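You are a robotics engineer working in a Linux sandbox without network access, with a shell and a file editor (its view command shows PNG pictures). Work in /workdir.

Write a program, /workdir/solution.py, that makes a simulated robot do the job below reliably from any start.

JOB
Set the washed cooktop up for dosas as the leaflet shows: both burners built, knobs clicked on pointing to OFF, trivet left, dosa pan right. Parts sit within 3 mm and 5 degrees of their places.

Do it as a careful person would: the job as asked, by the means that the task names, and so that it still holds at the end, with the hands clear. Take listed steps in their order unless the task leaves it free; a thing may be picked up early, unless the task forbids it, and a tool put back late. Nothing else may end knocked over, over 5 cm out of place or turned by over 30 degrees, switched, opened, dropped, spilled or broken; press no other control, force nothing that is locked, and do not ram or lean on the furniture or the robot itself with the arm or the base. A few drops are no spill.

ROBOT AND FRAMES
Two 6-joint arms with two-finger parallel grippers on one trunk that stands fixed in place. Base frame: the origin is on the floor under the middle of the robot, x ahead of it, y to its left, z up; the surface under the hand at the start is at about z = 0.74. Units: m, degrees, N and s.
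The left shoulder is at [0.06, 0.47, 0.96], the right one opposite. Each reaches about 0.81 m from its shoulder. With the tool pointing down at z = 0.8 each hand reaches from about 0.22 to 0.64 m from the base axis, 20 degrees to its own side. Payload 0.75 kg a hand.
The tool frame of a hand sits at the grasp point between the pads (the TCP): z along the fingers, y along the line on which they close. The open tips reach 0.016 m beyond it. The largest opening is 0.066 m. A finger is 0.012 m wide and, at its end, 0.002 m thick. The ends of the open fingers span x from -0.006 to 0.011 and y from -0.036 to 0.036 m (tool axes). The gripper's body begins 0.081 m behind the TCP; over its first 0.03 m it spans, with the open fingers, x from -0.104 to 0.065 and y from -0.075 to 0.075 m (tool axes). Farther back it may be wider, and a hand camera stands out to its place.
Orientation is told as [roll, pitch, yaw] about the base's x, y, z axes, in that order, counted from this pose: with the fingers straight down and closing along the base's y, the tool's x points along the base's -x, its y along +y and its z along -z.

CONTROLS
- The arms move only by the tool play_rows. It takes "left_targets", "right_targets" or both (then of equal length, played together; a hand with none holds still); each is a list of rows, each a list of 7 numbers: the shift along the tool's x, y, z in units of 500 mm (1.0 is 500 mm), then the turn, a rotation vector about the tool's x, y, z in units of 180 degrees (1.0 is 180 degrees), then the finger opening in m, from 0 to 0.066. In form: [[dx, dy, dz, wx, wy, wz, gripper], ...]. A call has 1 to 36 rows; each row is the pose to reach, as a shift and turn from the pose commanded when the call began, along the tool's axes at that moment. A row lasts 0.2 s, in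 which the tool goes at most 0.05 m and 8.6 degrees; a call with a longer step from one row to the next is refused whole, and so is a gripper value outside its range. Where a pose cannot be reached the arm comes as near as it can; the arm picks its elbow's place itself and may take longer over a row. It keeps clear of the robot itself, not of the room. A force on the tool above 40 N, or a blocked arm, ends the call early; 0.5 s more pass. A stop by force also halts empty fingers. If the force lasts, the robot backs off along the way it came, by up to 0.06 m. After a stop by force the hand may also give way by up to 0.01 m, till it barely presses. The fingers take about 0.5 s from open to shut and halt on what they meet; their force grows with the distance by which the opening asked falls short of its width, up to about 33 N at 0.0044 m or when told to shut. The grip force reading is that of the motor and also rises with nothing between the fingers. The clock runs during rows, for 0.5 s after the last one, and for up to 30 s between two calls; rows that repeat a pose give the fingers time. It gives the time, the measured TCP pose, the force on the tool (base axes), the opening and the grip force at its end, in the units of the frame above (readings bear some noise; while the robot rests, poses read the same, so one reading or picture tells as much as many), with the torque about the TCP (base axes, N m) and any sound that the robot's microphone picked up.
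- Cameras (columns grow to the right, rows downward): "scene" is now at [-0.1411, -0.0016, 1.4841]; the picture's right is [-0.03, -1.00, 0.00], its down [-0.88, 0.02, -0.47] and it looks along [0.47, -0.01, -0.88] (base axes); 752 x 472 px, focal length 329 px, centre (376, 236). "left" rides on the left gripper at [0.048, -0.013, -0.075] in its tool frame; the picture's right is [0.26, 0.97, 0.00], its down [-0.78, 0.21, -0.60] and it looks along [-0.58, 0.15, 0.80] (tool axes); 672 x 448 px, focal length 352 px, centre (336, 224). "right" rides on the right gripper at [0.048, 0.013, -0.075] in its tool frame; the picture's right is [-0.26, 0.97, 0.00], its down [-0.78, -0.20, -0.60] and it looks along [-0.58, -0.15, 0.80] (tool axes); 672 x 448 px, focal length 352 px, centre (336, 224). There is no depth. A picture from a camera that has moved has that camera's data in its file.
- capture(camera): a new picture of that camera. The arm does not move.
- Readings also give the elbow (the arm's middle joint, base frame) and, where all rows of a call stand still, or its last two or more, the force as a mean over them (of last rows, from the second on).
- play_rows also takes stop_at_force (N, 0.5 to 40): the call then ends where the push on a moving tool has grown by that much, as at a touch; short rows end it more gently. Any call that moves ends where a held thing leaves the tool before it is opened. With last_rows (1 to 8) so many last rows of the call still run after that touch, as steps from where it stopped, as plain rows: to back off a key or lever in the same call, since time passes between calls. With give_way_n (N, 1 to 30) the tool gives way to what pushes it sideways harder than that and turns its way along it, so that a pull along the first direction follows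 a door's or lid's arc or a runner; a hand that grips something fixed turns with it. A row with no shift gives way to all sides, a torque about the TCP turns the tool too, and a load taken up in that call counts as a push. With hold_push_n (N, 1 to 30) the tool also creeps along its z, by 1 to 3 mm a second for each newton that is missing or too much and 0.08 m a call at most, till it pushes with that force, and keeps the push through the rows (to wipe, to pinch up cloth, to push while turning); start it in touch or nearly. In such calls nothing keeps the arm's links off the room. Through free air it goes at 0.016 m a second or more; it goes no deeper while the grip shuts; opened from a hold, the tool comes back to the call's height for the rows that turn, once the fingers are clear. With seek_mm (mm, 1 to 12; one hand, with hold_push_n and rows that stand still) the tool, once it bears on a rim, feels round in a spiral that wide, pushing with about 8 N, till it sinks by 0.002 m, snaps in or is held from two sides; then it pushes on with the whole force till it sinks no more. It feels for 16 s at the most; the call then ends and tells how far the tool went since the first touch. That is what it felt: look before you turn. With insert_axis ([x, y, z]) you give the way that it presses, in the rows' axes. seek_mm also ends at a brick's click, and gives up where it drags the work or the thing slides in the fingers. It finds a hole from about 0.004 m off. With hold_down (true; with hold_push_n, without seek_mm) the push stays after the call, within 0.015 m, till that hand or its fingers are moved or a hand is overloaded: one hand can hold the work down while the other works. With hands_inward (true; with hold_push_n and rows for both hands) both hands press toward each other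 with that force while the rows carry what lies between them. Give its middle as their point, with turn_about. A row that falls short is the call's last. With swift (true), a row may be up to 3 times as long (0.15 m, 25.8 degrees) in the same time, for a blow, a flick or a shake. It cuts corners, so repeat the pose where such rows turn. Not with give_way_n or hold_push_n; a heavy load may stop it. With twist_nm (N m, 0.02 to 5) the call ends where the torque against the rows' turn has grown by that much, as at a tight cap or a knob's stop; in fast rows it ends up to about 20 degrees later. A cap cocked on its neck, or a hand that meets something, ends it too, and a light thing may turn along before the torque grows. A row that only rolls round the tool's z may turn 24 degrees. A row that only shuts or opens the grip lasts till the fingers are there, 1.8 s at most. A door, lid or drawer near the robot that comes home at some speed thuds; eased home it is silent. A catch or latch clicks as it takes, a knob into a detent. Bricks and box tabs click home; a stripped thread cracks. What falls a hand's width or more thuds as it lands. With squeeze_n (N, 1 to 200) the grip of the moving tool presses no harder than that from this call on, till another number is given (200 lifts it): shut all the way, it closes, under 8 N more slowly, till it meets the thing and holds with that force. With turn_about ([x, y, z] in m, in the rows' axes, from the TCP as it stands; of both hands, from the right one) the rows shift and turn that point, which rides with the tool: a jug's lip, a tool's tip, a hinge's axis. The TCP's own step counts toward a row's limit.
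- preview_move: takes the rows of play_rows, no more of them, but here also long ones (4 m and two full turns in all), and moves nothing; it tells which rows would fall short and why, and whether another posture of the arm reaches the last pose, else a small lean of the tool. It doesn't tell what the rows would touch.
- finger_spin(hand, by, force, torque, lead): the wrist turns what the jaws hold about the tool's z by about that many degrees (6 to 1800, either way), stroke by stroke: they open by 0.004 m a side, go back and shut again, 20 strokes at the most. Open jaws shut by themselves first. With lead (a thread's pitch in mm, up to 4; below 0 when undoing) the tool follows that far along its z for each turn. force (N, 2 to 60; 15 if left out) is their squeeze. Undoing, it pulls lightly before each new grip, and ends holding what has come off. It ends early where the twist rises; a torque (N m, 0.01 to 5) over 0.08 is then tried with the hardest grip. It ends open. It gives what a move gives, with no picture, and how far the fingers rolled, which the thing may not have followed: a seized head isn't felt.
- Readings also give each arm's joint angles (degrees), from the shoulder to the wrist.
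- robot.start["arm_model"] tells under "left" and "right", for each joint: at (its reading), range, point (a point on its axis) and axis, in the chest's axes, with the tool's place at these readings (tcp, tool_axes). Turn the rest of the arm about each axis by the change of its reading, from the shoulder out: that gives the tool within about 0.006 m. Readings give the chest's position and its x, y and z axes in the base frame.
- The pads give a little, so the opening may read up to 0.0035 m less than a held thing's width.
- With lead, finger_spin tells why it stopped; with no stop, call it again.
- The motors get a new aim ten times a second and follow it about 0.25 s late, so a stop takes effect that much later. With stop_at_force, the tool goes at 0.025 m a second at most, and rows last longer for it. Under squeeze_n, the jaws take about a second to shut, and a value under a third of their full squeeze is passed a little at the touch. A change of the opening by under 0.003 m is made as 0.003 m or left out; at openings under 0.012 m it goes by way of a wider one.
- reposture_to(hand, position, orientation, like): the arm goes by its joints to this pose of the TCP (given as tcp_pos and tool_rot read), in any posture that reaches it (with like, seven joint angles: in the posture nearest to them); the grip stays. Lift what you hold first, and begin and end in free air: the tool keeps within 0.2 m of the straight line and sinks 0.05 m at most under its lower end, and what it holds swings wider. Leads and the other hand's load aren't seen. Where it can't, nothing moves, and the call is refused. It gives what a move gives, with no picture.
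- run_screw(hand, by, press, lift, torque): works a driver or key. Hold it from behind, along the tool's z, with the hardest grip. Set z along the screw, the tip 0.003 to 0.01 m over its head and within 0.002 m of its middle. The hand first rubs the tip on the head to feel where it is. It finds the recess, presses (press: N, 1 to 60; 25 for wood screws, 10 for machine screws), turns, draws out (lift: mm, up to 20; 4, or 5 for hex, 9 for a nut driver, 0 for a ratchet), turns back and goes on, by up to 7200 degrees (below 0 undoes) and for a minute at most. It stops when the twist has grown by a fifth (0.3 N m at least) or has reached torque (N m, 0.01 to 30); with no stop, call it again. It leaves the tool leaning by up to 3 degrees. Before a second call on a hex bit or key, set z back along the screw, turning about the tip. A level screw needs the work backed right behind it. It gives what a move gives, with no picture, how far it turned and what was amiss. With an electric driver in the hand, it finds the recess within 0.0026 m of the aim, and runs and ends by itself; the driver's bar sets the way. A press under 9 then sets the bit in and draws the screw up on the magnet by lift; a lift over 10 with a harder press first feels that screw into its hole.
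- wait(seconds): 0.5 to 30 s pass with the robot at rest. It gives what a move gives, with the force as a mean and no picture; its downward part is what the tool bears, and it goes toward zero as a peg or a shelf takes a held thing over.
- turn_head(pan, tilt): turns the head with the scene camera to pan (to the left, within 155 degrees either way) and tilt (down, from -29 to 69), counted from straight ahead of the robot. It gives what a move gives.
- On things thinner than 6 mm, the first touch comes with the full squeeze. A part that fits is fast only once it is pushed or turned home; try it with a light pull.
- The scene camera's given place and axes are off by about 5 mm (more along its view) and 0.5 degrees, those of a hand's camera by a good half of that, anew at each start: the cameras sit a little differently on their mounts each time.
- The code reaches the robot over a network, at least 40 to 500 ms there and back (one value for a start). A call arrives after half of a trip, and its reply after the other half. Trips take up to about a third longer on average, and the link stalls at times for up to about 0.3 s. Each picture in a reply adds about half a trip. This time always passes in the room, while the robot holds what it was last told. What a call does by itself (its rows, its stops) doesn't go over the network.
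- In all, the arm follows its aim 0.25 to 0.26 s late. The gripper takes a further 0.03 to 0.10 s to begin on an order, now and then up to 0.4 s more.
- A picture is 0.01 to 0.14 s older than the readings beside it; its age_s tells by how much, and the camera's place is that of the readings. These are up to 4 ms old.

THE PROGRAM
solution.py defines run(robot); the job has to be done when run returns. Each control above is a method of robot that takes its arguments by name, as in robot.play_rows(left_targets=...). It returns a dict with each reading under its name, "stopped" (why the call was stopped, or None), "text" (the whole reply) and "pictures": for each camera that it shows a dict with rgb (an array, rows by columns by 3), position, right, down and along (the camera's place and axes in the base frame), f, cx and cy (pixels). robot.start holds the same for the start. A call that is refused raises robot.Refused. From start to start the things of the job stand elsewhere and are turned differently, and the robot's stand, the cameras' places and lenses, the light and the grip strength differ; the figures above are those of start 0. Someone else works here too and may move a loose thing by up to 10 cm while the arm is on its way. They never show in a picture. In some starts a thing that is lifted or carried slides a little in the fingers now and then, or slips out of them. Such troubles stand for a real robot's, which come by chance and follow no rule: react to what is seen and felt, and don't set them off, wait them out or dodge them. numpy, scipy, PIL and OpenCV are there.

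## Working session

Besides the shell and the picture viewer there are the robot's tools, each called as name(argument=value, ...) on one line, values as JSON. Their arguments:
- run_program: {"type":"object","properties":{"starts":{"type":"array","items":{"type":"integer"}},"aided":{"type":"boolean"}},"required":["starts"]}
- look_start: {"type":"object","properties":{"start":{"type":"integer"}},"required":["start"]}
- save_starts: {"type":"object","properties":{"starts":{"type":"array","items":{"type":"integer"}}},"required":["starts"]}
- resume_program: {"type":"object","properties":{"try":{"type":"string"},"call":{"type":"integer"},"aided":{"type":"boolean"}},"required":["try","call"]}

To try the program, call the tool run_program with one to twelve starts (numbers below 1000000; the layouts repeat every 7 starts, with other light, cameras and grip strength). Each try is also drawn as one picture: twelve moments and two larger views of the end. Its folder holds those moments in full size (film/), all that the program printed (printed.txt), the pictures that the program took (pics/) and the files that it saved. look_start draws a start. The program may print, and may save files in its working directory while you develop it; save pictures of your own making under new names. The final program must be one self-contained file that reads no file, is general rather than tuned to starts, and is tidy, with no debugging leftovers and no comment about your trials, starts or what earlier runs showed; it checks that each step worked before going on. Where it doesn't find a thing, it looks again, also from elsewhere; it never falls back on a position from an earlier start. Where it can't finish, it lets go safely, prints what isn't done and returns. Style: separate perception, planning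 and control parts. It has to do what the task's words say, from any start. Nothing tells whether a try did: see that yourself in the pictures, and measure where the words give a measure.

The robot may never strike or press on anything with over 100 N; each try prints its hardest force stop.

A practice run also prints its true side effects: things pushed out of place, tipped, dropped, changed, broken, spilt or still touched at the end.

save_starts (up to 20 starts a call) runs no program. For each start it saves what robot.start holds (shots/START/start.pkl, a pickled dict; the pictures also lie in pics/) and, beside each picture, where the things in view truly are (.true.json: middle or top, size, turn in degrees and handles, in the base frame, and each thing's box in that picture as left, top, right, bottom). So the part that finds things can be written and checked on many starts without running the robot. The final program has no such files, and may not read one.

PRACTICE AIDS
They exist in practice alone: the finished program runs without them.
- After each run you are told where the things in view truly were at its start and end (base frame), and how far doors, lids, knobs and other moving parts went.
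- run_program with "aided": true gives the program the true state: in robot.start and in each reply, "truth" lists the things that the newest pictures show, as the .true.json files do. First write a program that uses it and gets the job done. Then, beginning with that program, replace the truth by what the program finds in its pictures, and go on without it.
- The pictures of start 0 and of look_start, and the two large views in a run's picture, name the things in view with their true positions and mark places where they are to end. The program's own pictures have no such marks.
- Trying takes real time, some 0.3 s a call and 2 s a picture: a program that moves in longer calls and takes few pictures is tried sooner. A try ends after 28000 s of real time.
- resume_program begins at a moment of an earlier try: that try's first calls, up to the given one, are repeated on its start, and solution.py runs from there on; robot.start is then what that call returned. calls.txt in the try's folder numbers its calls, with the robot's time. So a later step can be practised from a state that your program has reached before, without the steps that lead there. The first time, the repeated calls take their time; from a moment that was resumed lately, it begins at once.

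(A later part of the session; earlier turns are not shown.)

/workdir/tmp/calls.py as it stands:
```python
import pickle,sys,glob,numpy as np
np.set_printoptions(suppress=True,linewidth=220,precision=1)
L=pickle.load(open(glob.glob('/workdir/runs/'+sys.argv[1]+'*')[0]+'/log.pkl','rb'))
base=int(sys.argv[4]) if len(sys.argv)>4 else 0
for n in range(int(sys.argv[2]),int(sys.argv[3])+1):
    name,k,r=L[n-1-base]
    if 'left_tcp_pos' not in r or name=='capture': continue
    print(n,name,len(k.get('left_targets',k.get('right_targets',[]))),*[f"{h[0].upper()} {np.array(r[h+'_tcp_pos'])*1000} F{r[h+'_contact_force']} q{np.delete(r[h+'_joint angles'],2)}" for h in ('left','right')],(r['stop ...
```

```bash
cd /workdir; cat dev/pb_hands.py
```

```text
from pa_looks import *  #dev

# ======================================================================================
# Control 3: taking a part and putting it down with one hand.
# ======================================================================================

HOVER = {Cup: 0.037, Tray: 0.012, Crown: 0.015, Knob: 0.016, Support: 0.014, Trivet: 0.012}
WEIGHT = {Cup: 1.0, Tray: 0.5, Crown: 1.0, Knob: 0.2, Support: 2.3, Trivet: 1.5}
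# How far a part shifts and turns in a grip, in mm and degrees about the tool's axes.
PLAY = {Cup: ((1.5, 1.5, 2), (3, 4, 4)), Tray: ((1.5, 0.5, 1.2), (1.2, 3, 3)), Crown: ((1.5, 1.5, 2), (3, 4, 4)),
        Knob: ((1.5, 1, 2), (1.2, 3, 1)), Support: ((1.5, 1.5, 2), (3, 4, 4)), Trivet: ((1.5, 1.5, 1), (1, 1, 1.5))}
DEPTH_ERROR = 0.014  # a support or trivet in the hand is this much farther from the camera than it seems
LIGHT_SQUEEZE, FULL_SQUEEZE = 16, 200
ROCKING_PUSH, KNOB_PUSHES = 9, (16, 23, 28, 33)


class Handler(Crew):
    def confirm(self, arm, part):
        """Makes sure that the part lies where it was thought to, and the same way round."""
        view, shape = self.snap(arm), part.shape
        if not self.spot(view, part):
            self.miss(part)
            raise Setback(f"the {shape.name} is not where it was")
        if shape.period == 360:
            found = sight(view, shape, part.pose, self.world.mask_for(view, part), head_start=shape.least_lead)
            if abs(wrap(yaw_of(found.pose) - yaw_of(part.pose))) > 20:
                self.world.put(part, found.pose, leeway(shape, (4, 4, 1), 0.5, 4))
                self.spot(view, part)
                raise Setback(f"the {shape.name} is turned another way")

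    def approach(self, arm, part, grip):
        """Comes to a stop just short of the grip, looking at the part on the way."""
        def stance(back):
            return backed(part.pose @ grip.taking[0], back)

        relief = Relief(self.world, [part])
        backs = [back for back in (FAR, 0.08) if joint_margin(arm.hand.joints_for(stance(back))) > 0
                 and all(room(relief, stance(share * back), OPEN) > 0.005 for share in (1, 0.7))]
        arm.opening = OPEN if backs else grip.opening
        for back in backs[:1]:
            self.travel(arm, stance(back))
            self.confirm(arm, part)
            arm.opening = grip.opening
            arm.glide(stance(NEAR), CARRY)
        if not backs:
            self.travel(arm, stance(NEAR))
        self.confirm(arm, part)
        if np.isinf(stance_cost(arm.hand, Relief(self.world, [part]), part.pose @ grip.taking, grip.opening)):
            raise Setback("there is no room for the grip")
        arm.settle(stance(NEAR), FINGERTIP, tolerance=1.5 * MM)

    def reach_in(self, arm, tool):
        arm.glide(shifted(tool, -1.5 * MM * UP), SLOW, free=False)
        log("at grip", difference(tool, arm.tool) / U6, "dz", (arm.tool - tool)[2, 3] / MM)  #dev
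        if difference(tool, arm.tool)[2] < -4.5 * MM:
            raise Setback("the fingers have met something")

    def holds(self, arm, grip):
        """Whether the fingers are shut on the part, and it hasn't swung round between them since."""
        fits = abs(arm.gap - grip.width) < min(6 * MM, 0.5 * grip.width)
        return arm.opening == 0 and fits and arm.gap > arm.first_gap - 2.5 * MM

    def check_hold(self, arm, grip):
        if not self.holds(arm, grip):
            raise Setback("the grip doesn't hold")

    def rock(self, arm, part, grip):
        """Grips lightly with the fingertips pressed on the table, and rocks through the grip's poses."""
        self.reach_in(arm, part.pose @ grip.taking[0])
        arm.load = -ROCKING_PUSH
        arm.glide(shifted(part.pose @ grip.taking[0], -2 * MM * UP), CREEP, free=False)
        arm.set_opening(0, rows=6, squeeze_n=LIGHT_SQUEEZE)
        log("rock from", difference(part.pose @ grip.taking[0], arm.tool) / U6, arm.gap / MM)  #dev
        self.check_hold(arm, grip)
        start = shifted(arm.tool, -MM * UP) @ inverse(grip.taking[0])
        arm.follow([leg_through(arm.hand, start @ grip.taking)], 1.5 * CREEP, free=False)
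        log("rocked", difference(part.pose @ grip.taking[-1], arm.tool) / U6, arm.gap / MM)  #dev

    def take(self, arm, part, grip):
        world = self.world
        self.approach(arm, part, grip)
        log_truth(self, part, "before")  #dev
        if len(grip.taking) > 1:
            self.rock(arm, part, grip)
            held = inverse(grip.holding)
        else:
            self.reach_in(arm, part.pose @ grip.taking[0])
            held = inverse(arm.tool) @ part.pose @ grip.taking[0] @ inverse(grip.holding)
        arm.set_opening(0, rows=4, squeeze_n=FULL_SQUEEZE)
        log("gap", arm.gap / MM, self.link.readings[arm.name + "_gripper_force"])  #dev
        self.check_hold(arm, grip)
        aside = way_out(Relief(world, [part]), part.shape, part.pose)
        part.shape, part.fallen = part.shape.guises[0], False
        world.put(part, held, slack(held, *PLAY[type(part.shape)]), arm.hand)
        arm.load = WEIGHT[type(part.shape)]
        log("aside", aside / MM)  #dev
        steps = [0 * UP, EASE, aside + 2 * MM * UP, aside + 0.028 * UP]
        arm.follow([leg_through(arm.hand, [shifted(arm.tool, step) for step in steps])], SLOW)
        self.check_hold(arm, grip)
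        self.spot(self.snap(arm), part)
        log("gap", arm.gap / MM, "in hand", difference(inverse(grip.holding), part.pose) / U6, self.link.readings[arm.name + "_contact_force"])  #dev
        log_truth(self, part, "lifted")  #dev

    def look(self, arm, part):
        return self.spot(self.get_bearings(arm), part)

    def put(self, arm, part, seat, grip):
        """Brings the held part to a seat (in the cooktop's frame) and lets go of it."""
        world, kind = self.world, type(part.shape)
        touching = seat @ grip.leaving[0] @ inverse(grip.holding)

        def stance(height):
            return shifted(world.cooktop.pose @ touching, height * UP) @ inverse(part.pose)

        self.travel(arm, stance(HOVER[kind] + 0.02), carried=part, pace=CARRY)
        world.loosen(part, slack(part.pose, (1, 0.3, 0.7), (0.5, 0.75 * PLAY[kind][1][1], 0.5)))
        self.look(arm, part)
        log("gap", arm.gap / MM, "in hand", difference(inverse(grip.holding), part.pose) / U6, self.link.readings[arm.name + "_contact_force"])  #dev
        arm.glide(stance(HOVER[kind]), SLOW)
        world.loosen(part, slack(part.pose, 0.3, 0.3))
        self.look(arm, part)
        self.check_hold(arm, grip)
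        log_truth(self, part, "hover")  #dev
        if kind is Knob and abs(seat[0, 3] - Cooktop.DIAL_X) < MM:
            self.thread(arm, part, stance, grip)
            self.click(arm, part, KNOB_PUSHES if grip.width < 0.02 else ())
        elif kind in (Support, Trivet):
            sight = stance(0)[:3, :3] @ (part.pose - arm.hand.mount)[:3, 3]
            self.lay(arm, part, shifted(stance(0), -DEPTH_ERROR * sight * [1, 1, 0]))
        else:
            self.land(arm, part, stance, grip)
        self.snap(arm); log_truth(self, part, "down")  #dev
        self.let_go(arm, part, seat, grip)

    def land(self, arm, part, stance, grip):
        kind = type(part.shape)
        arm.settle(stance(HOVER[kind]), part.pose[:3, 3])
        landing = stance(-2 * MM) @ inverse(grip.leaving[0]) @ grip.leaving
        arm.follow([leg_through(arm.hand, [arm.tool, *landing])], SLOW if kind is Cup else CREEP, free=False)
        log("down", (arm.tool @ part.pose - landing[-1] @ part.pose)[:3, 3] / MM - 2 * UP, difference(landing[-1], arm.tool)[3:] / DEG, self.link.readings[arm.name + "_contact_force"])  #dev
        if (arm.tool @ part.pose - landing[-1] @ part.pose)[2, 3] > 9 * MM:
            raise Setback(f"the {part.shape.name} doesn't go down")
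        arm.relax()

    def lay(self, arm, part, tool, height=2.5 * MM):
        """Holds the part true just over its seat, so that it settles straight down when the fingers open."""
        target = shifted(tool, height * UP)
        arm.glide(target, CREEP, free=False)
        arm.settle(target, part.pose[:3, 3], tolerance=0.7 * MM, height_tolerance=2 * MM, tries=6)
        log("laid", (arm.tool @ part.pose - tool @ part.pose)[:3, 3] / MM, difference(tool, arm.tool)[3:] / DEG)  #dev

    def thread(self, arm, knob, stance, grip):
        """Lowers a knob over its spindle, trying again a little to each side if need be, and turns it true."""
        for aside in (0 * UP, 0 * UP, *rim_points(2.2 * MM, 0, 6, arc=(0, 300))):
            arm.settle(shifted(stance(HOVER[Knob]), aside), knob.pose[:3, 3], tolerance=0.6 * MM)
            self.link.sounds = ""
            arm.glide(shifted(stance(7 * MM), aside), CREEP, free=False)
            arm.load = -4
            arm.glide(shifted(stance(2 * MM), aside), CREEP, free=False)
            log("thread", (arm.tool @ knob.pose - stance(0) @ knob.pose)[:3, 3] / MM, yaw_of(arm.tool @ inverse(stance(0))), self.link.readings[arm.name + "_contact_force"])  #dev
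            on_spindle = (arm.tool @ knob.pose - stance(0) @ knob.pose)[2, 3] < 6.5 * MM
            if not on_spindle:
                log("SETBACK in thread", aside / MM)  #dev
                arm.load = 0.0
                arm.glide(shifted(stance(HOVER[Knob]), aside), CREEP)
            self.world.loosen(knob, slack(knob.pose, 0.7, (0.7, 2, 0.7)))
            self.look(arm, knob)
            if on_spindle:
                return self.turn_true(arm, knob, stance(0) @ knob.pose)
            self.check_hold(arm, grip)
        raise Setback("the knob doesn't go onto its spindle")

    def turn_true(self, arm, knob, goal):
        """Turns a knob about its spindle until it points as the goal does."""
        for _ in range(3):
            where = arm.tool @ knob.pose
            angle = wrap(yaw_of(goal) - yaw_of(where))
            log("turn true", angle, self.link.readings[arm.name + "_wrist_torque"])  #dev
            if abs(angle) < 1:
                return
            arm.glide(hinge(where[:3, 3], rot_z(angle)) @ arm.tool, CREEP, free=False)

    def click(self, arm, knob, pushes):
        """Pushes a knob down, harder each time, until it is heard to snap on."""
        def snapped():
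            return "snap" in self.link.sounds or "click" in self.link.sounds

        tool = arm.tool
        for push in pushes:
            if not snapped():
                arm.load = -push
                arm.glide(shifted(tool, -MM * UP), CREEP, free=False)
                self.link.call("wait", seconds=0.5)
                log("press", push, (arm.tool - tool)[:3, 3] / MM, self.link.readings[arm.name + "_contact_force"], self.link.sounds)  #dev
        arm.relax()
        if snapped():
            self.clicked.add(knob)

    def let_go(self, arm, part, seat, grip):
        self.expect_at(part, seat)
        arm.set_opening(grip.opening, rows=4, squeeze_n=FULL_SQUEEZE)
        arm.load = 0.0
        arm.glide(backed(arm.tool, NEAR), SLOW)

    def expect_at(self, part, seat):
        self.world.put(part, self.world.cooktop.pose @ seat, leeway(part.shape, (3, 3, 0.6), 0.6, 3))

    def adjust(self, arm, part, seat, grip):
        """Corrects a part by what it was seen to be off from above. The slanting view from the grip is less true,
        so it only tells how far the part has been moved since."""
        world, kind = self.world, type(part.shape)
        correction = world.cooktop.pose @ seat @ inverse(part.pose)
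        self.approach(arm, part, grip)
        self.reach_in(arm, part.pose @ grip.holding)
        world.loosen(part, leeway(part.shape, 2, 1, 1))
        self.spot(self.snap(arm), part)
        goal, held = correction @ part.pose, inverse(arm.tool) @ part.pose
        log_truth(self, part, "before")  #dev
        arm.set_opening(0, rows=4, squeeze_n=FULL_SQUEEZE)
        self.check_hold(arm, grip)
        world.put(part, held, slack(held, *PLAY[kind]), arm.hand)
        if kind is not Knob:
            arm.load = WEIGHT[kind]
            arm.glide(shifted(arm.tool, 5 * MM * UP), CREEP, free=False)
        self.spot(self.snap(arm), part)
        log("gap", arm.gap / MM, "moved in hand", difference(held, part.pose) / U6); log_truth(self, part, "lifted")  #dev
        if kind is Knob:
            self.link.sounds = ""
            self.turn_true(arm, part, goal)
            self.click(arm, part, KNOB_PUSHES)
        else:
            self.lay(arm, part, goal @ inverse(part.pose), 1.5 * MM)
        self.snap(arm); log_truth(self, part, "down")  #dev
        self.let_go(arm, part, seat, grip)

    def centre(self, arm, tray, seat, grip):
        """Pushes a tray to the middle of its well, backward and then forward, with the open fingers in its hole."""
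        off = (inverse(self.world.cooktop.pose) @ tray.pose - seat)[:3, 3] * [1, 1, 0]
        aimed = shifted(seat, -0.25 * off)

        def stance(shift=0):
            return self.world.cooktop.pose @ aimed @ shifted(grip.holding, shift)

        arm.opening = OPEN
        self.travel(arm, backed(stance(), NEAR))
        self.get_bearings(arm)
        arm.settle(backed(stance(), NEAR), FINGERTIP)
        self.reach_in(arm, stance())
        ahead = unit((grip.taking[1] - grip.taking[0])[:3, 3])
        for way, spare in ((-ahead, 0), (ahead, MM)):
            for share in (0.7, 0.9, 1, 1):
                here = inverse(self.world.cooktop.pose @ aimed) @ arm.tool
                gone, stroke = (here - grip.holding)[:3, 3], centring_stroke(here, way) - spare
                if stroke > 0.8 * MM:
                    level = shifted(here, -gone[2] / 2 * UP)
                    arm.glide(stance((gone @ way + share * (centring_stroke(level, way) - spare)) * way + gone[2] / 2 * UP), CREEP)
                here = inverse(self.world.cooktop.pose @ aimed) @ arm.tool; log("stroke", way @ ahead, "spare", centring_stroke(here, way) / MM, "along", (here - grip.holding)[:3, 3] @ ahead / MM, "aside", (here - grip.holding)[:3, 3] @ np.cross(UP, ahead) / MM, "z", (here - grip.holding)[2, 3] / MM)  #dev
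            self.snap(arm); log_truth(self, tray, "stroke"); log("ahead", ahead, "seat", (self.world.cooktop.pose @ seat)[:3, 3] / MM)  #dev
        arm.glide(stance(), CREEP)
        arm.glide(backed(stance(), NEAR), SLOW)
        self.expect_at(tray, seat)

    def back_off(self, arm):
        """Opens the hand, after lowering what it still holds onto whatever is under it, and draws it back."""
        for part in self.world.parts:
            if part.holder is arm.hand:
                if arm.gap > 2 * MM:
                    drop = Relief(self.world).above(apply(arm.tool @ part.pose, part.shape.skin), 0).min()
                    with suppress(Setback):
                        arm.glide(shifted(arm.tool, -max(drop, 0) * UP), SLOW, free=False)
                part.pose = arm.tool @ part.pose
                self.miss(part, fallen=True)
        arm.load, arm.bias = 0.0, np.zeros(6)
        gripped = arm.opening == 0
        if gripped:
            arm.set_opening(arm.gap + 0.014, squeeze_n=FULL_SQUEEZE)
        if gripped or Relief(self.world).above(apply(arm.tool, FINGERTIP), 0.03) < 0.02:
            with suppress(Setback):
                arm.glide(backed(arm.tool, NEAR + 0.005), SLOW)
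```

```bash
cd /workdir; cat dev/pa_looks.py dev/p6_search.py
```

```text
from p9_arm import *  #dev

# ======================================================================================
# Control 2: looking.
# ======================================================================================


class Crew:
    """Both arms and the cameras, working on one picture of the world."""
    HEAD_TILT = 52
    # Poses over the cooktop for calibrating a hand: x, y toward its own side, z, tilt, spin.
    CALIBRATION = ((-0.13, 0.165, 0.10, 5, -100), (-0.13, 0.165, 0.10, 5, -15), (-0.15, 0.0, 0.12, 25, 0),
                   (-0.13, 0.165, 0.10, 5, 75), (-0.12, 0.02, 0.13, 32, 155), (-0.02, 0.135, 0.13, 35, 155))
    SURVEY = ((0.3, 0), (0.3, -0.24), (0.3, 0.24), (0.32, -0.48), (0.32, 0.48), (0.63, 0.42), (0.63, -0.42),
              (0.25, 0.1), (0.25, -0.1), (0.55, 0.1), (0.55, -0.2), (0.45, -0.62), (0.45, 0.6))

    def __init__(self, robot, shapes):
        self.link = Link(robot)
        self.world = World(robot.start, shapes)
        self.arms = [Arm(self.link, hand) for hand in self.world.hands.values()]
        self.seated, self.clicked, self.last_seen = set(), set(), {}

    def arm_of(self, hand):
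        return next(arm for arm in self.arms if arm.hand is hand)

    def rest_pose(self, arm):
        return pose((0.28, 0.52 * arm.hand.side, 1.08), tool_facing(0, 0, 0))

    def travel(self, arm, target, carried=None, without=(), pace=FAST):
        for other in self.arms:
            if other is not arm:
                self.park(other)
        self.take_route(arm, target, carried, without, pace)

    def take_route(self, arm, target, carried=None, without=(), pace=FAST):
        legs = route(arm.hand, Relief(self.world, without), arm.tool, target, carried)
        if legs is None:
            raise Setback("there is no clear way")
        arm.follow(legs, pace)

    def park(self, arm):
        if norm(arm.tool[:3, 3] - self.rest_pose(arm)[:3, 3]) > 0.06:
            self.take_route(arm, self.rest_pose(arm))

    def snap(self, arm):
        return self.world.view(self.link.capture(arm.name), arm.hand, arm.gap)

    def overview(self):
        for arm in self.arms:
            self.park(arm)
        return self.world.view(self.link.capture("scene"), self.world.head)

    def find_cooktop(self):
        for arm in self.arms:
            arm.reposture(self.rest_pose(arm))
        for tilt in (self.HEAD_TILT, self.HEAD_TILT - 8, self.HEAD_TILT + 8):
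            self.link.call("turn_head", pan=0, tilt=tilt)
            view = self.world.view(self.link.capture("scene"), self.world.head)
            self.world.put(self.world.cooktop, flat_pose(0.61, -0.03, 0.835), spread((40, 40, 3), (0.05, 0.05, 3)))
            if self.world.observe(view, self.world.cooktop):
                return view
        raise Setback("the cooktop is not in sight")

    def calibrate(self, arm):
        """Finds the camera's seat and the joints' offsets from several looks at the cooktop."""
        hand, pictures = arm.hand, []
        for x, y, z, tilt, spin in self.CALIBRATION:
            point = apply(self.world.cooktop.pose, (x, y * hand.side, z))
            tool = pose(point, tool_facing(heading_to(hand, point), tilt, spin * hand.side))
            if joint_margin(hand.joints_for(tool)) > 0:
                self.travel(arm, tool)
                pictures.append(self.link.capture(arm.name))
        if len(pictures) < 3 or not hand.find_mount(pictures, arm.gap):
            raise Setback("a hand camera can't be calibrated")
        world = self.world
        pictures.sort(key=lambda picture: -world.match(world.view(picture, hand, arm.gap), world.cooktop))
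        fits = [world.observe(world.view(picture, hand, arm.gap), world.cooktop, 1.3) for picture in pictures]
        log("calibrated", arm.name, hand.errors[:8], self.world.cooktop.pose[:3, 3] / MM)  #dev
        if sum(fit is not None for fit in fits) < 3:
            raise Setback("an arm can't be calibrated")

    def get_bearings(self, arm):
        """A new view, with the cooktop and the burners' cups taken in."""
        view = self.snap(arm)
        self.world.observe(view, self.world.cooktop)
        for part in self.seated:
            if type(part.shape) in (Cup, Crown) and self.world.share_in_sight(view, part) > 0.5:
                self.world.observe(view, part)
        return view

    def inspect(self, point, distance=0.32, elevation=80, heading=None):
        """A view of a point through the hand camera that gets there best."""
        relief = Relief(self.world)
        arms = sorted(self.arms, key=lambda arm: norm(arm.hand.linkage.shoulder - point))
        for arm, farther in product(arms, (0, 0.05, 0.1)):
            for tool in viewpoints(arm.hand, relief, point, distance + farther, elevation, heading)[:3]:
                if route(arm.hand, relief, arm.tool, tool) is not None:
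                    arm.opening = OPEN
                    self.travel(arm, tool)
                    return self.get_bearings(arm)
        raise Setback("a place can't be looked at")

    def spot(self, view, part):
        """Finds a part where it is expected, or close by."""
        if self.world.observe(view, part):
            return True
        wider = slack(part.pose, (6, 2, 5), (1.5, 7, 1.5)) if part.holder else leeway(part.shape, (9, 9, 1), 1, 7)
        self.world.loosen(part, wider)
        if self.world.observe(view, part, strictness=1.1):
            log("WIDER", part.shape.name, 0); log_truth(self, part, "wider")  #dev
            return True
        self.world.loosen(part, -wider)
        return False

    def verify(self, part):
        """Looks down on a part that has been let go. If it isn't there, it may have come to rest askew."""
        top = apply(part.pose, part.shape.height * UP)
        views = []
        for distance, elevation in ((0.14 + part.shape.radius, 90), (0.3, 70)):
            views.append(self.inspect(top, distance, elevation))
            if self.world.observe(views[-1], part):
                return views[-1]
        self.world.loosen(part, leeway(part.shape, (10, 10, 5), 6, 10))
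        if not all([self.world.observe(view, part) for view in views]):
            self.miss(part, fallen=True)
            raise Setback(f"the {part.shape.name} is not where it was put")
        return views[0]

    def review(self, view):
        """Follows the loose parts that lie in plain sight; those that aren't there count as missing."""
        for part in self.world.parts:
            if part.pose is not None and part.holder is None and part not in self.seated:
                if self.world.share_in_sight(view, part) > 0.7 and not self.spot(view, part):
                    self.miss(part)

    def miss(self, part, fallen=False):
        log("MISSING", part.shape.name, part.pose[:3, 3] / MM)  #dev
        self.last_seen[part], part.pose, part.holder = part.pose[:3, 3], None, None
        part.fallen |= fallen

    def survey(self, parts):
        """Looks for those of the parts that are missing: where they were last seen, from the head, and then
        all over the table."""
        world = self.world

        def missing():
            return [part for part in parts if part.pose is None]

        for part, heading in product(missing(), (None, 90, -90)):
            if part.pose is None and part in self.last_seen:
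                point = np.r_[self.last_seen[part][:2], floors(world, self.last_seen[part][None])]
                with suppress(Setback):
                    discover(world, self.inspect(point, elevation=65 if heading else 80, heading=heading), point)
        if missing():
            discover(world, self.overview())
        for x, y in self.SURVEY:
            if missing():
                with suppress(Setback):
                    view = self.inspect(np.array([x, y, world.table_height]))
                    self.review(view)
                    discover(world, view)
from p5_world import *  #dev

# ======================================================================================
# Perception 4: searching a picture for parts whose place isn't known.
# ======================================================================================

TABLE_X, TABLE_Y, TILE = (0.15, 0.95), (-0.8, 0.7), 0.1
ASKEW = spread((0, 0, 5), (5, 5, 0))  # how a part may lie that has fallen onto others


@dataclass
class Sighting:
    shape: Part
    pose: np.ndarray
    merit: float


def floors(world, points):
    """The height of the table or the cooktop at these points."""
    x, y, _ = apply(inverse(world.cooktop.pose), points).T
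    on_top = (Cooktop.FRONT < x) & (x < Cooktop.BACK) & (np.abs(y) < Cooktop.HALF_WIDTH)
    return world.table_height + on_top * Cooktop.ABOVE_TABLE


def scan_tile(world, view, shape, middle, mask):
    """The best-matching (score, pose) of a shape within one tile of the table or the cooktop."""
    picture, from_base = view.picture, inverse(view.eye)
    pixel_size = norm(apply(from_base, middle)) / picture.focal
    radius = int(np.clip(np.rint(3.2 * MM / pixel_size), 1, 5))
    steps = np.linspace(-TILE / 2, TILE / 2, int(TILE / (1.5 * radius * pixel_size)) + 2)
    places = middle + block(steps, steps, (0,))
    places = places[np.abs(floors(world, places) - middle[2]) < MM]
    places = places[picture.shows(picture.project(apply(from_base, places)), picture.blocked * 0, border=-60)]
    best = (0.0, None)
    for yaw in shape.scan_turns if len(places) else ():
        placed = from_base @ flat_pose(*middle, yaw)
        trace = Trace(picture, shape.outline(inverse(placed)[:3, 3]), placed, whole=True, most=90)
        if len(trace.pixels) < 8:
            continue
        pixels = picture.project(np.float32(trace.points) + np.float32((places - middle) @ from_base[:3, :3].T)[:, None])
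        seen = picture.shows(pixels, mask) * trace.weight / trace.weight.sum()
        scores = (edge_strength(picture, trace, pixels, radius) * seen).sum(1) / np.maximum(seen.sum(1), 0.7)
        if scores.max() > best[0]:
            best = (scores.max(), flat_pose(*places[scores.argmax()], yaw))
    return best


def sight(view, shape, near, mask, askew=False, head_start=0.0):
    """Fits the shape close to a pose, whichever way it is turned; the pose's own turn gets the head start."""
    covariance = spread((4, 4, 2), (0.6, 0.6, 8 if shape.period else 0.1)) + askew * ASKEW
    fits = [locate(view.picture, shape, inverse(view.eye) @ near @ flat_pose(0, 0, 0, yaw), covariance, mask, count=2)
            for yaw in range(0, shape.period or 1, 30)]
    fit = max(fits, key=lambda fit: fit.merit + head_start * (fit is fits[0]))
    whole = Trace(view.picture, shape.outline(inverse(fit.pose)[:3, 3]), fit.pose, whole=True).weight.sum()
    found = view.eye @ fit.pose
    merit = fit.support * min(fit.length / (0.6 * whole + 1e-6), 1) / shape.least_support
    return Sighting(shape, found if askew else flat_pose(*found[:2, 3], near[2, 3], yaw_of(found)), merit)


def search(world, view, shape, near, count, askew, reach=0.17):
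    """Sightings of a shape anywhere in the picture, or within `reach` of a point."""
    tiles = block(np.arange(*TABLE_X, TILE), np.arange(*TABLE_Y, TILE), (0,)) + [TILE / 2, TILE / 2, 0]
    if near is not None:
        tiles = tiles[np.hypot(*(tiles - near)[:, :2].T) < reach + TILE / 2]
    levels = {height: world.hidden(view, height + shape.height, lambda thing: thing is world.cooktop)
              for height in (world.table_height, world.cooktop.pose[2, 3])}
    peaks = [(*scan_tile(world, view, shape, tile + height * UP, mask), mask)
             for tile in tiles for height, mask in levels.items()
             if norm(tile + height * UP - view.eye[:3, 3]) < 14 * shape.radius + 0.6]
    tried, sightings = [], []
    for score, where, mask in sorted(peaks, key=lambda peak: -peak[0]):
        if score < 0.2 or len(tried) == count or taken(world, shape, where, askew):
            continue
        if all(norm((where - other)[:3, 3]) > 0.015 for other in tried):
            found = sight(view, shape, where, mask, askew)
            tried.append(found.pose)
            log("  sighting", shape.name, found.pose[:3, 3] / MM, score, found.merit)  #dev
            rivals = {type(part.shape): part.shape for part in world.parts
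                      if 0.7 < part.shape.radius / shape.radius < 1.4 and type(part.shape) is not type(shape)}
            if found.merit >= view.camera.least_merit and all(
                    sight(view, rival, found.pose, mask).merit < found.merit for rival in rivals.values()):
                sightings.append(found)
    return sightings


def taken(world, shape, where, askew):
    """Whether a known part already lies there. One that lies askew may do so on a larger one."""
    return any(norm((part.pose - where)[:2, 3]) < 0.55 * (part.shape.radius + shape.radius)
               and (part.shape.name == shape.name or abs(part.pose[2, 3] - where[2, 3]) < 0.004)
               and not (askew and part.shape.radius > 1.5 * shape.radius)
               for part in world.parts if part.pose is not None and part.holder is None)


def adopt(world, view, part, sighting, askew):
    """Takes a sighting for a missing part, if it bears a closer look."""
    if not taken(world, sighting.shape, sighting.pose, askew):
        part.shape = sighting.shape
        world.put(part, sighting.pose, leeway(part.shape, (8, 8, 1.5), 0.4, 4) + askew * ASKEW)
        if not world.observe(view, part):
            part.pose = None
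        else: log("found", type(part.shape).__name__, part.pose[:3, 3] / MM, yaw_of(part.pose), lean_of(part.pose), sighting.merit, askew)  #dev


def discover(world, view, near=None):
    """Searches a picture for the parts that are missing. One that has fallen may have toppled, or lie askew."""
    for name in dict.fromkeys(part.shape.name for part in world.parts if part.pose is None):
        missing = [part for part in world.parts if part.pose is None and part.shape.name == name]
        missing.sort(key=lambda part: not part.fallen)
        askew = missing[0].fallen
        sightings = [sighting for shape in missing[0].shape.guises[:None if askew else 1]
                     for sighting in search(world, view, shape, near, 2 + len(missing), askew)]
        for sighting, part in product(sorted(sightings, key=lambda sighting: -sighting.merit), missing):
            if part.pose is None:
                adopt(world, view, part, sighting, askew)
```

```bash
cd /workdir; grep -v "settle\|sighting\|short" runs/073_start56/log.txt | awk -F'[][ ]' '($2>=280 && $2<=345)' | cut -c1-220 | head -120
```

```text
[285 700s] laid [-0.71  0.76  1.16] [ 0.5  -0.38  0.12]
[286 700s] INHAND down true [  2.11 -72.91   9.27] est [  1.84 -73.21  11.46]
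[286 700s] TRUTH down Support [434. -49. 853.] z [832. 873.] yaw -15 tilt 2 | est-true [11.32 -1.43 -1.34] dyaw -0.111 lean 0.669
[288 705s] ===== right pan support right  tilt 0 0 w 53.5 cost 0.69 goal [   0.03 -135.06    1.  ] 135
[291 716s]   fit right pan support  OK sup 0.872 len 539 sur 1.8 [ 0.2   2.3   1.26 -0.05  0.09 -0.27] sd [0.05 0.04 0.1  0.06 0.05 0.03]
[293 719s]   fit right pan support  OK sup 0.814 len 412 sur 1.95 [-0.68  0.2  -0.63 -0.02  0.06 -0.03] sd [0.05 0.03 0.07 0.05 0.04 0.03]
[295 724s] TRUTH before Support [435. -49. 850.] z [835. 866.] yaw -15 tilt 0 | est-true [ 9.66 -1.68  1.29] dyaw -0.444 lean 0.137
[296 726s] at grip [ 2.83  0.28  6.95 -0.4   1.06  0.13] dz -6.94
[297 728s] gap 18.9 30.9
[297 728s] SETBACK the grip doesn't hold
[299 734s] ===== right pan support right  tilt 0 0 w 53.5 cost 0.653 goal [   0.03 -135.06    1.  ] 45
[301 739s]   fit right pan support  BAD sup 0.0401 len 541 sur 0.804 [ 0.14  0.35  0.38  0.04 -0.08  0.05] sd [0.22 0.3  0.38 0.17 0.16 0.15]
[301 739s]   fit right pan support  BAD sup 0.0994 len 514 sur 2.33 [20.07  5.14 -0.09 -0.23  0.14  2.09] sd [0.42 0.27 0.61 0.33 0.2  0.2 ]
[301 739s] MISSING pan support [444.66 -50.71 835.89]
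[301 739s] SETBACK the pan support is not where it was
[304 749s]   fit right cooktop  OK sup 0.697 len 266 sur 0.703 [ 0.   -0.17 -0.23  0.05  0.02  0.  ] sd [0.08 0.15 0.23 0.08 0.07 0.03]
[306 758s]   fit right cooktop  OK sup 0.666 len 208 sur 0.986 [ 0.34  0.27 -0.26  0.    0.02  0.04] sd [0.09 0.2  0.22 0.08 0.08 0.05]
[308 765s]   fit right cooktop  OK sup 0.622 len 267 sur 0.758 [-0.19 -0.17 -0.07  0.01 -0.05 -0.03] sd [0.13 0.17 0.2  0.05 0.06 0.05]
[308 765s]   fit right burner crown  OK sup 0.616 len 260 sur 0.852 [ 0.19 -0.08  0.18  0.02 -0.01 -0.01] sd [0.25 0.11 0.26 0.09 0.09 0.09]
[308 765s]   fit right burner crown  OK sup 0.517 len 171 sur 0.978 [ 0.33  0.29  0.01 -0.01 -0.    0.02] sd [0.27 0.24 0.25 0.09 0.09 0.09]
[312 779s]   fit right cooktop  OK sup 0.761 len 136 sur 0.896 [-0.07 -0.08 -0.02  0.11 -0.05 -0.01] sd [0.16 0.19 0.39 0.08 0.12 0.05]
[314 786s]   fit right cooktop  BAD sup 0.36 len 132 sur 0.896 [-0.12  0.55  0.68 -0.01 -0.1   0.09] sd [0.37 0.41 0.6  0.13 0.13 0.11]
[314 786s]   fit right trivet  OK sup 0.442 len 640 sur 1.36 [ 0.73  1.05  0.22  0.2  -0.03 -0.15] sd [0.09 0.08 0.35 0.34 0.33 0.12]
[317 794s]   fit left cooktop  OK sup 0.865 len 71 sur 0.761 [ 0.01  0.    0.95 -0.06 -0.06  0.  ] sd [0.48 0.41 0.68 0.13 0.14 0.12]
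[320 802s]   fit right cooktop  BAD sup 0.515 len 6 sur 0.211 [ 0.05 -0.16 -0.27 -0.02  0.01 -0.  ] sd [1.3  0.7  1.16 0.16 0.18 0.15]
[323 808s]   fit left cooktop  BAD sup 0 len 0 sur 0 [0. 0. 0. 0. 0. 0.] sd [1.59 1.08 1.91 0.18 0.19 0.16]
[323 808s]   fit left pan support  OK sup 0.93 len 632 sur 3.43 [ 2.62  1.05  0.09  0.12  0.32 -0.16] sd [0.06 0.07 0.14 0.08 0.08 0.06]
[325 816s]   fit left cooktop  BAD sup 0.651 len 10 sur 0.788 [-0.17  0.48 -0.86  0.08 -0.03 -0.03] sd [1.29 0.36 0.85 0.14 0.16 0.14]
[325 816s]   fit left pan support  BAD sup 0.907 len 526 sur 5.8 [ 3.28 -2.62 -0.2   0.09  0.02  0.02] sd [0.08 0.15 0.19 0.07 0.07 0.07]
[325 816s]   fit left pan support  OK sup 0.912 len 525 sur 0.499 [ 3.34 -2.77 -0.02  0.09  0.1   0.06] sd [0.08 0.17 0.21 0.08 0.07 0.07]
[325 816s] WIDER pan support 0
[325 816s] TRUTH wider Support [412. 473. 755.] z [740. 771.] yaw -39 tilt 0 | est-true [13.55 -1.17  3.14] dyaw 0.376 lean 0.0376
[328 829s]   fit right cooktop  BAD sup 0.245 len 24 sur 0.139 [ 0.1  -0.06 -0.06 -0.01 -0.01 -0.01] sd [0.56 0.29 0.85 0.14 0.16 0.13]
[331 841s]   fit left cooktop  OK sup 0.724 len 16 sur 0.305 [-0.17 -0.01 -0.28 -0.    0.03  0.  ] sd [0.46 0.47 0.78 0.12 0.14 0.1 ]
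[334 851s]   fit right cooktop  OK sup 0.676 len 95 sur 0.608 [-0.1  -0.07  0.47  0.02 -0.04 -0.  ] sd [0.25 0.25 0.5  0.1  0.13 0.08]
[337 862s]   fit left cooktop  OK sup 0.715 len 151 sur 1.49 [-0.27  0.28 -0.7  -0.01  0.12 -0.04] sd [0.21 0.23 0.36 0.11 0.07 0.07]
[337 862s]   fit left burner crown  OK sup 0.614 len 378 sur 1.51 [ 0.43 -0.06  0.14 -0.02  0.02 -0.01] sd [0.09 0.06 0.21 0.12 0.1  0.1 ]
[340 874s]   fit right cooktop  OK sup 0.627 len 106 sur 0.991 [-0.19 -0.22 -0.48 -0.02  0.07  0.03] sd [0.3  0.3  0.37 0.1  0.09 0.09]
[340 874s]   fit right burner crown  OK sup 0.503 len 391 sur 0.844 [ 0.2  -0.1   0.19  0.03 -0.01 -0.01] sd [0.07 0.09 0.26 0.12 0.11 0.11]
[342 881s]   fit right cooktop  BAD sup 0 len 0 sur 0 [0. 0. 0. 0. 0. 0.] sd [1.69 0.91 1.88 0.19 0.18 0.16]
[345 889s]   fit left cooktop  BAD sup 0 len 0 sur 0 [0. 0. 0. 0. 0. 0.] sd [1.9  0.9  2.14 0.19 0.18 0.16]
```

```bash
cd /workdir; grep -v "sighting\|short" runs/073_start56/log.txt | awk -F'[][ ]' '($2>=268 && $2<=299)' | cut -c1-220 | head -120; python3 tmp/calls.py 073_start56 284 304 | cut -c1-260; ls runs/073_start56 | head -30
```

```text
[268 666s]   fit left pan support  OK sup 0.916 len 365 sur 3.74 [ 4.7   0.15 -1.15 -0.39  0.04 -0.37] sd [0.04 0.11 0.22 0.23 0.11 0.04]
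[270 669s]   fit left pan support  OK sup 0.887 len 269 sur 2.48 [-0.93  0.3   0.43  0.34  0.32 -0.09] sd [0.08 0.12 0.27 0.21 0.11 0.09]
[270 669s]   settle [ 1.47  0.2  -0.8  -0.12 -0.75  0.1 ]
[270 669s] TRUTH before Support [586. 337. 755.] z [740. 771.] yaw -59 tilt 0 | est-true [11.07 -0.96  0.83] dyaw -0.256 lean 0.161
[271 672s] at grip [-0.62  0.77  0.78 -0.08  0.08 -0.18] dz -0.94
[272 673s] gap 54 29.6
[272 673s] aside [ 0.  0. 12.]
[274 676s]   fit left pan support held OK sup 0.828 len 237 sur 1.07 [-0.16 -1.17 -0.55  0.91  0.21  0.13] sd [0.11 0.13 0.3  0.26 0.12 0.11]
[274 676s] gap 54 in hand [-0.66 -1.97  0.55  0.77  0.12 -0.02] [1.5, 0.6, -3.4]
[274 676s] INHAND lifted true [  2.66 -72.59  10.62] est [  2.3  -73.18  10.85]
[274 676s] TRUTH lifted Support [587. 337. 794.] z [779. 810.] yaw -59 tilt 0 | est-true [11.61 -1.33  0.5 ] dyaw -0.0285 lean 0.892
[276 684s]   fit left cooktop  OK sup 0.844 len 95 sur 1.04 [-0.38 -0.4  -0.39 -0.06  0.03 -0.03] sd [0.13 0.27 0.6  0.13 0.15 0.07]
[276 684s]   fit left pan support held OK sup 0.856 len 237 sur 0.773 [ 0.14  0.09 -0.7   0.33  0.31  0.15] sd [0.11 0.11 0.29 0.24 0.12 0.12]
[276 684s] gap 54 in hand [-0.52 -1.87 -0.14  1.1   0.43  0.13] [-0.9, 1.4, -4.3]
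[278 687s]   fit left cooktop  OK sup 0.775 len 84 sur 0.408 [-0.04  0.04 -0.15 -0.01  0.    0.01] sd [0.1  0.23 0.55 0.13 0.14 0.07]
[278 687s]   fit left pan support held OK sup 0.841 len 237 sur 0.261 [ 0.04 -0.02 -0.02  0.07 -0.04  0.03] sd [0.1  0.1  0.27 0.22 0.11 0.11]
[278 687s] INHAND hover true [  1.81 -73.44  10.67] est [  1.84 -73.21  11.46]
[278 687s] TRUTH hover Support [437. -49. 862.] z [844. 880.] yaw -15 tilt 1 | est-true [10.79 -1.16  0.07] dyaw 0.0724 lean 0.206
[279 690s]   settle [-1.27 -0.33 -1.44 -0.02 -0.11  0.03]
[280 691s]   settle [-1.12 -0.53 -1.39 -0.15 -0.17  0.06]
[281 693s]   settle [-1.21 -0.56 -1.38 -0.24 -0.14  0.06]
[282 695s]   settle [-1.16 -0.53 -1.24 -0.27 -0.24  0.09]
[283 697s]   settle [-0.95 -0.32 -1.18  0.02 -0.63 -0.13]
[284 698s]   settle [-0.71  0.66 -1.34  0.23 -0.59  0.04]
[285 700s]   settle gave up [-0.71  0.76 -1.34  0.23 -0.59  0.04]
[285 700s] laid [-0.71  0.76  1.16] [ 0.5  -0.38  0.12]
[286 700s] INHAND down true [  2.11 -72.91   9.27] est [  1.84 -73.21  11.46]
[286 700s] TRUTH down Support [434. -49. 853.] z [832. 873.] yaw -15 tilt 2 | est-true [11.32 -1.43 -1.34] dyaw -0.111 lean 0.669
[288 705s] ===== right pan support right  tilt 0 0 w 53.5 cost 0.69 goal [   0.03 -135.06    1.  ] 135
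[291 716s]   fit right pan support  OK sup 0.872 len 539 sur 1.8 [ 0.2   2.3   1.26 -0.05  0.09 -0.27] sd [0.05 0.04 0.1  0.06 0.05 0.03]
[293 719s]   fit right pan support  OK sup 0.814 len 412 sur 1.95 [-0.68  0.2  -0.63 -0.02  0.06 -0.03] sd [0.05 0.03 0.07 0.05 0.04 0.03]
[293 719s]   settle [ 2.5   2.22  0.83  0.18 -0.19 -0.22]
[294 722s]   settle [ 1.31  1.39  5.29 -0.22  0.23  0.17]
[295 724s]   settle [ 1.32 -0.54 -2.71 -0.46  0.11 -0.12]
[295 724s] TRUTH before Support [435. -49. 850.] z [835. 866.] yaw -15 tilt 0 | est-true [ 9.66 -1.68  1.29] dyaw -0.444 lean 0.137
[296 726s] at grip [ 2.83  0.28  6.95 -0.4   1.06  0.13] dz -6.94
[297 728s] gap 18.9 30.9
[297 728s] SETBACK the grip doesn't hold
[299 734s] ===== right pan support right  tilt 0 0 w 53.5 cost 0.653 goal [   0.03 -135.06    1.  ] 45
284 play_rows 6 L [366.8 -19.  856.1] F[2.5, -3.5, -1.2] q[ 53.8  45.4  59.8  13.2  66.3 121. ] R [ 271.6 -516.6 1080.5] F[0.4, 0.3, -0.2] q[-12.4 -25.5 111.    0.   96.5 -11.1] 
285 play_rows 6 L [366.8 -18.9 856.1] F[-2.2, 3.5, -2.5] q[ 53.7  45.4  59.8  13.2  66.3 121. ] R [ 271.6 -516.7 1080.5] F[0.0, -0.2, -1.2] q[-12.4 -25.5 111.    0.   96.5 -11.1] 
287 play_rows 4 L [366.8 -19.  856.6] F[-3.0, 3.6, -2.4] q[ 53.7  45.4  59.8  13.2  66.3 121. ] R [ 271.6 -516.7 1080.5] F[-0.1, -0.1, 0.3] q[-12.4 -25.5 111.    0.   96.5 -11.1] 
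288 play_rows 11 L [370.5  -7.  893. ] F[7.1, -9.2, 0.9] q[ 52.7  41.4  60.1  12.8  70.  121. ] R [ 271.6 -516.7 1080.5] F[0.0, -0.2, 0.1] q[-12.4 -25.5 111.    0.   96.5 -11.1] 
289 play_rows 27 L [ 266.7  519.  1080.2] F[-0.8, 0.0, 1.2] q[-12.3 -26.  111.4  -1.1  97.1 -14.6] R [ 271.6 -516.7 1080.5] F[-0.1, -0.9, 1.2] q[-12.4 -25.5 111.    0.   96.5 -11.1] 
290 play_rows 24 L [ 266.7  519.1 1080.1] F[0.0, -1.3, 0.5] q[-12.3 -26.  111.4  -1.1  97.1 -14.6] R [369.3 -34.7 980.9] F[-4.9, -5.9, -3.0] q[ 54.7  41.2  42.2  -0.2  98.4 -18.9] 
292 play_rows 11 L [ 266.6  519.2 1080. ] F[0.2, -1.1, 0.2] q[-12.3 -25.9 111.4  -1.1  97.1 -14.6] R [372.3 -31.3 903. ] F[-4.2, -4.5, -2.0] q[ 54.7  42.7  54.4  -0.3  84.8 -18.5] 
294 play_rows 8 L [ 266.6  519.2 1080. ] F[-0.1, -0.4, 0.1] q[-12.3 -25.9 111.4  -1.2  97.1 -14.7] R [371.2 -32.  907.5] F[-2.2, -1.1, -0.1] q[ 54.7  42.8  53.5  -0.1  86.1 -18.9] 
295 play_rows 8 L [ 266.6  519.3 1079.9] F[0.0, -1.3, 0.0] q[-12.4 -25.9 111.4  -1.2  97.1 -14.7] R [371.2 -33.9 899.5] F[6.2, 8.0, 0.1] q[ 54.7  42.7  55.2  -0.4  84.7 -18.5] 
296 play_rows 11 L [ 266.6  519.3 1079.9] F[-1.3, 0.2, 0.3] q[-12.4 -25.9 111.4  -1.2  97.1 -14.7] R [368.8 -36.4 855.4] F[3.7, 3.0, -1.5] q[ 54.6  44.7  60.   -0.2  78.5 -18.5] 
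297 play_rows 4 L [ 266.6  519.3 1079.9] F[-0.8, 0.3, 0.0] q[-12.4 -25.9 111.4  -1.2  97.1 -14.7] R [367.9 -35.9 853.5] F[6.0, 7.9, -0.4] q[ 54.7  44.6  60.5  -0.2  77.8 -18.3] 
298 play_rows 3 L [ 266.6  519.3 1079.8] F[0.0, -0.1, 0.4] q[-12.4 -25.9 111.4  -1.2  97.1 -14.7] R [368.1 -34.9 853.4] F[1.9, 2.8, -0.1] q[ 54.7  44.6  60.6  -0.1  77.5 -18.3] 
299 play_rows 12 L [ 266.6  519.4 1079.8] F[-0.2, 0.4, -0.3] q[-12.4 -25.9 111.4  -1.2  97.1 -14.7] R [368.  -35.2 895.4] F[-3.4, -5.0, -2.5] q[ 54.7  42.4  56.5  -0.1  84.  -18.3] 
300 play_rows 21 L [ 266.6  519.4 1079.8] F[-0.5, -0.7, 0.1] q[-12.4 -25.9 111.4  -1.2  97.1 -14.7] R [ 414.4 -125.   979.6] F[-5.1, -3.4, -4.1] q[  44.3   30.6   61.1   -0.1   90.9 -119.2] 
302 play_rows 36 L [ 266.5  519.5 1079.7] F[0.0, 0.3, -0.3] q[-12.4 -25.9 111.4  -1.2  97.1 -14.7] R [ 410.9  -50.8 1044.5] F[8.6, 10.2, 0.5] q[ 50.7  21.6  66.5  -1.7  68.  125.4] 
303 play_rows 8 L [ 266.5  519.5 1079.7] F[0.4, -0.5, -0.2] q[-12.4 -25.9 111.4  -1.2  97.1 -14.7] R [ 408.2  -42.4 1052.6] F[2.9, 3.6, -2.5] q[ 51.5  20.4  67.7  -2.   64.8 155.2] 
calls.txt
film
film.png
log.pkl
log.txt
pics
printed.txt
solution.py
start.pkl
state_031.pkl
state_051.pkl
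state_072.pkl
state_120.pkl
state_165.pkl
state_186.pkl
state_207.pkl
state_236.pkl
state_265.pkl
```

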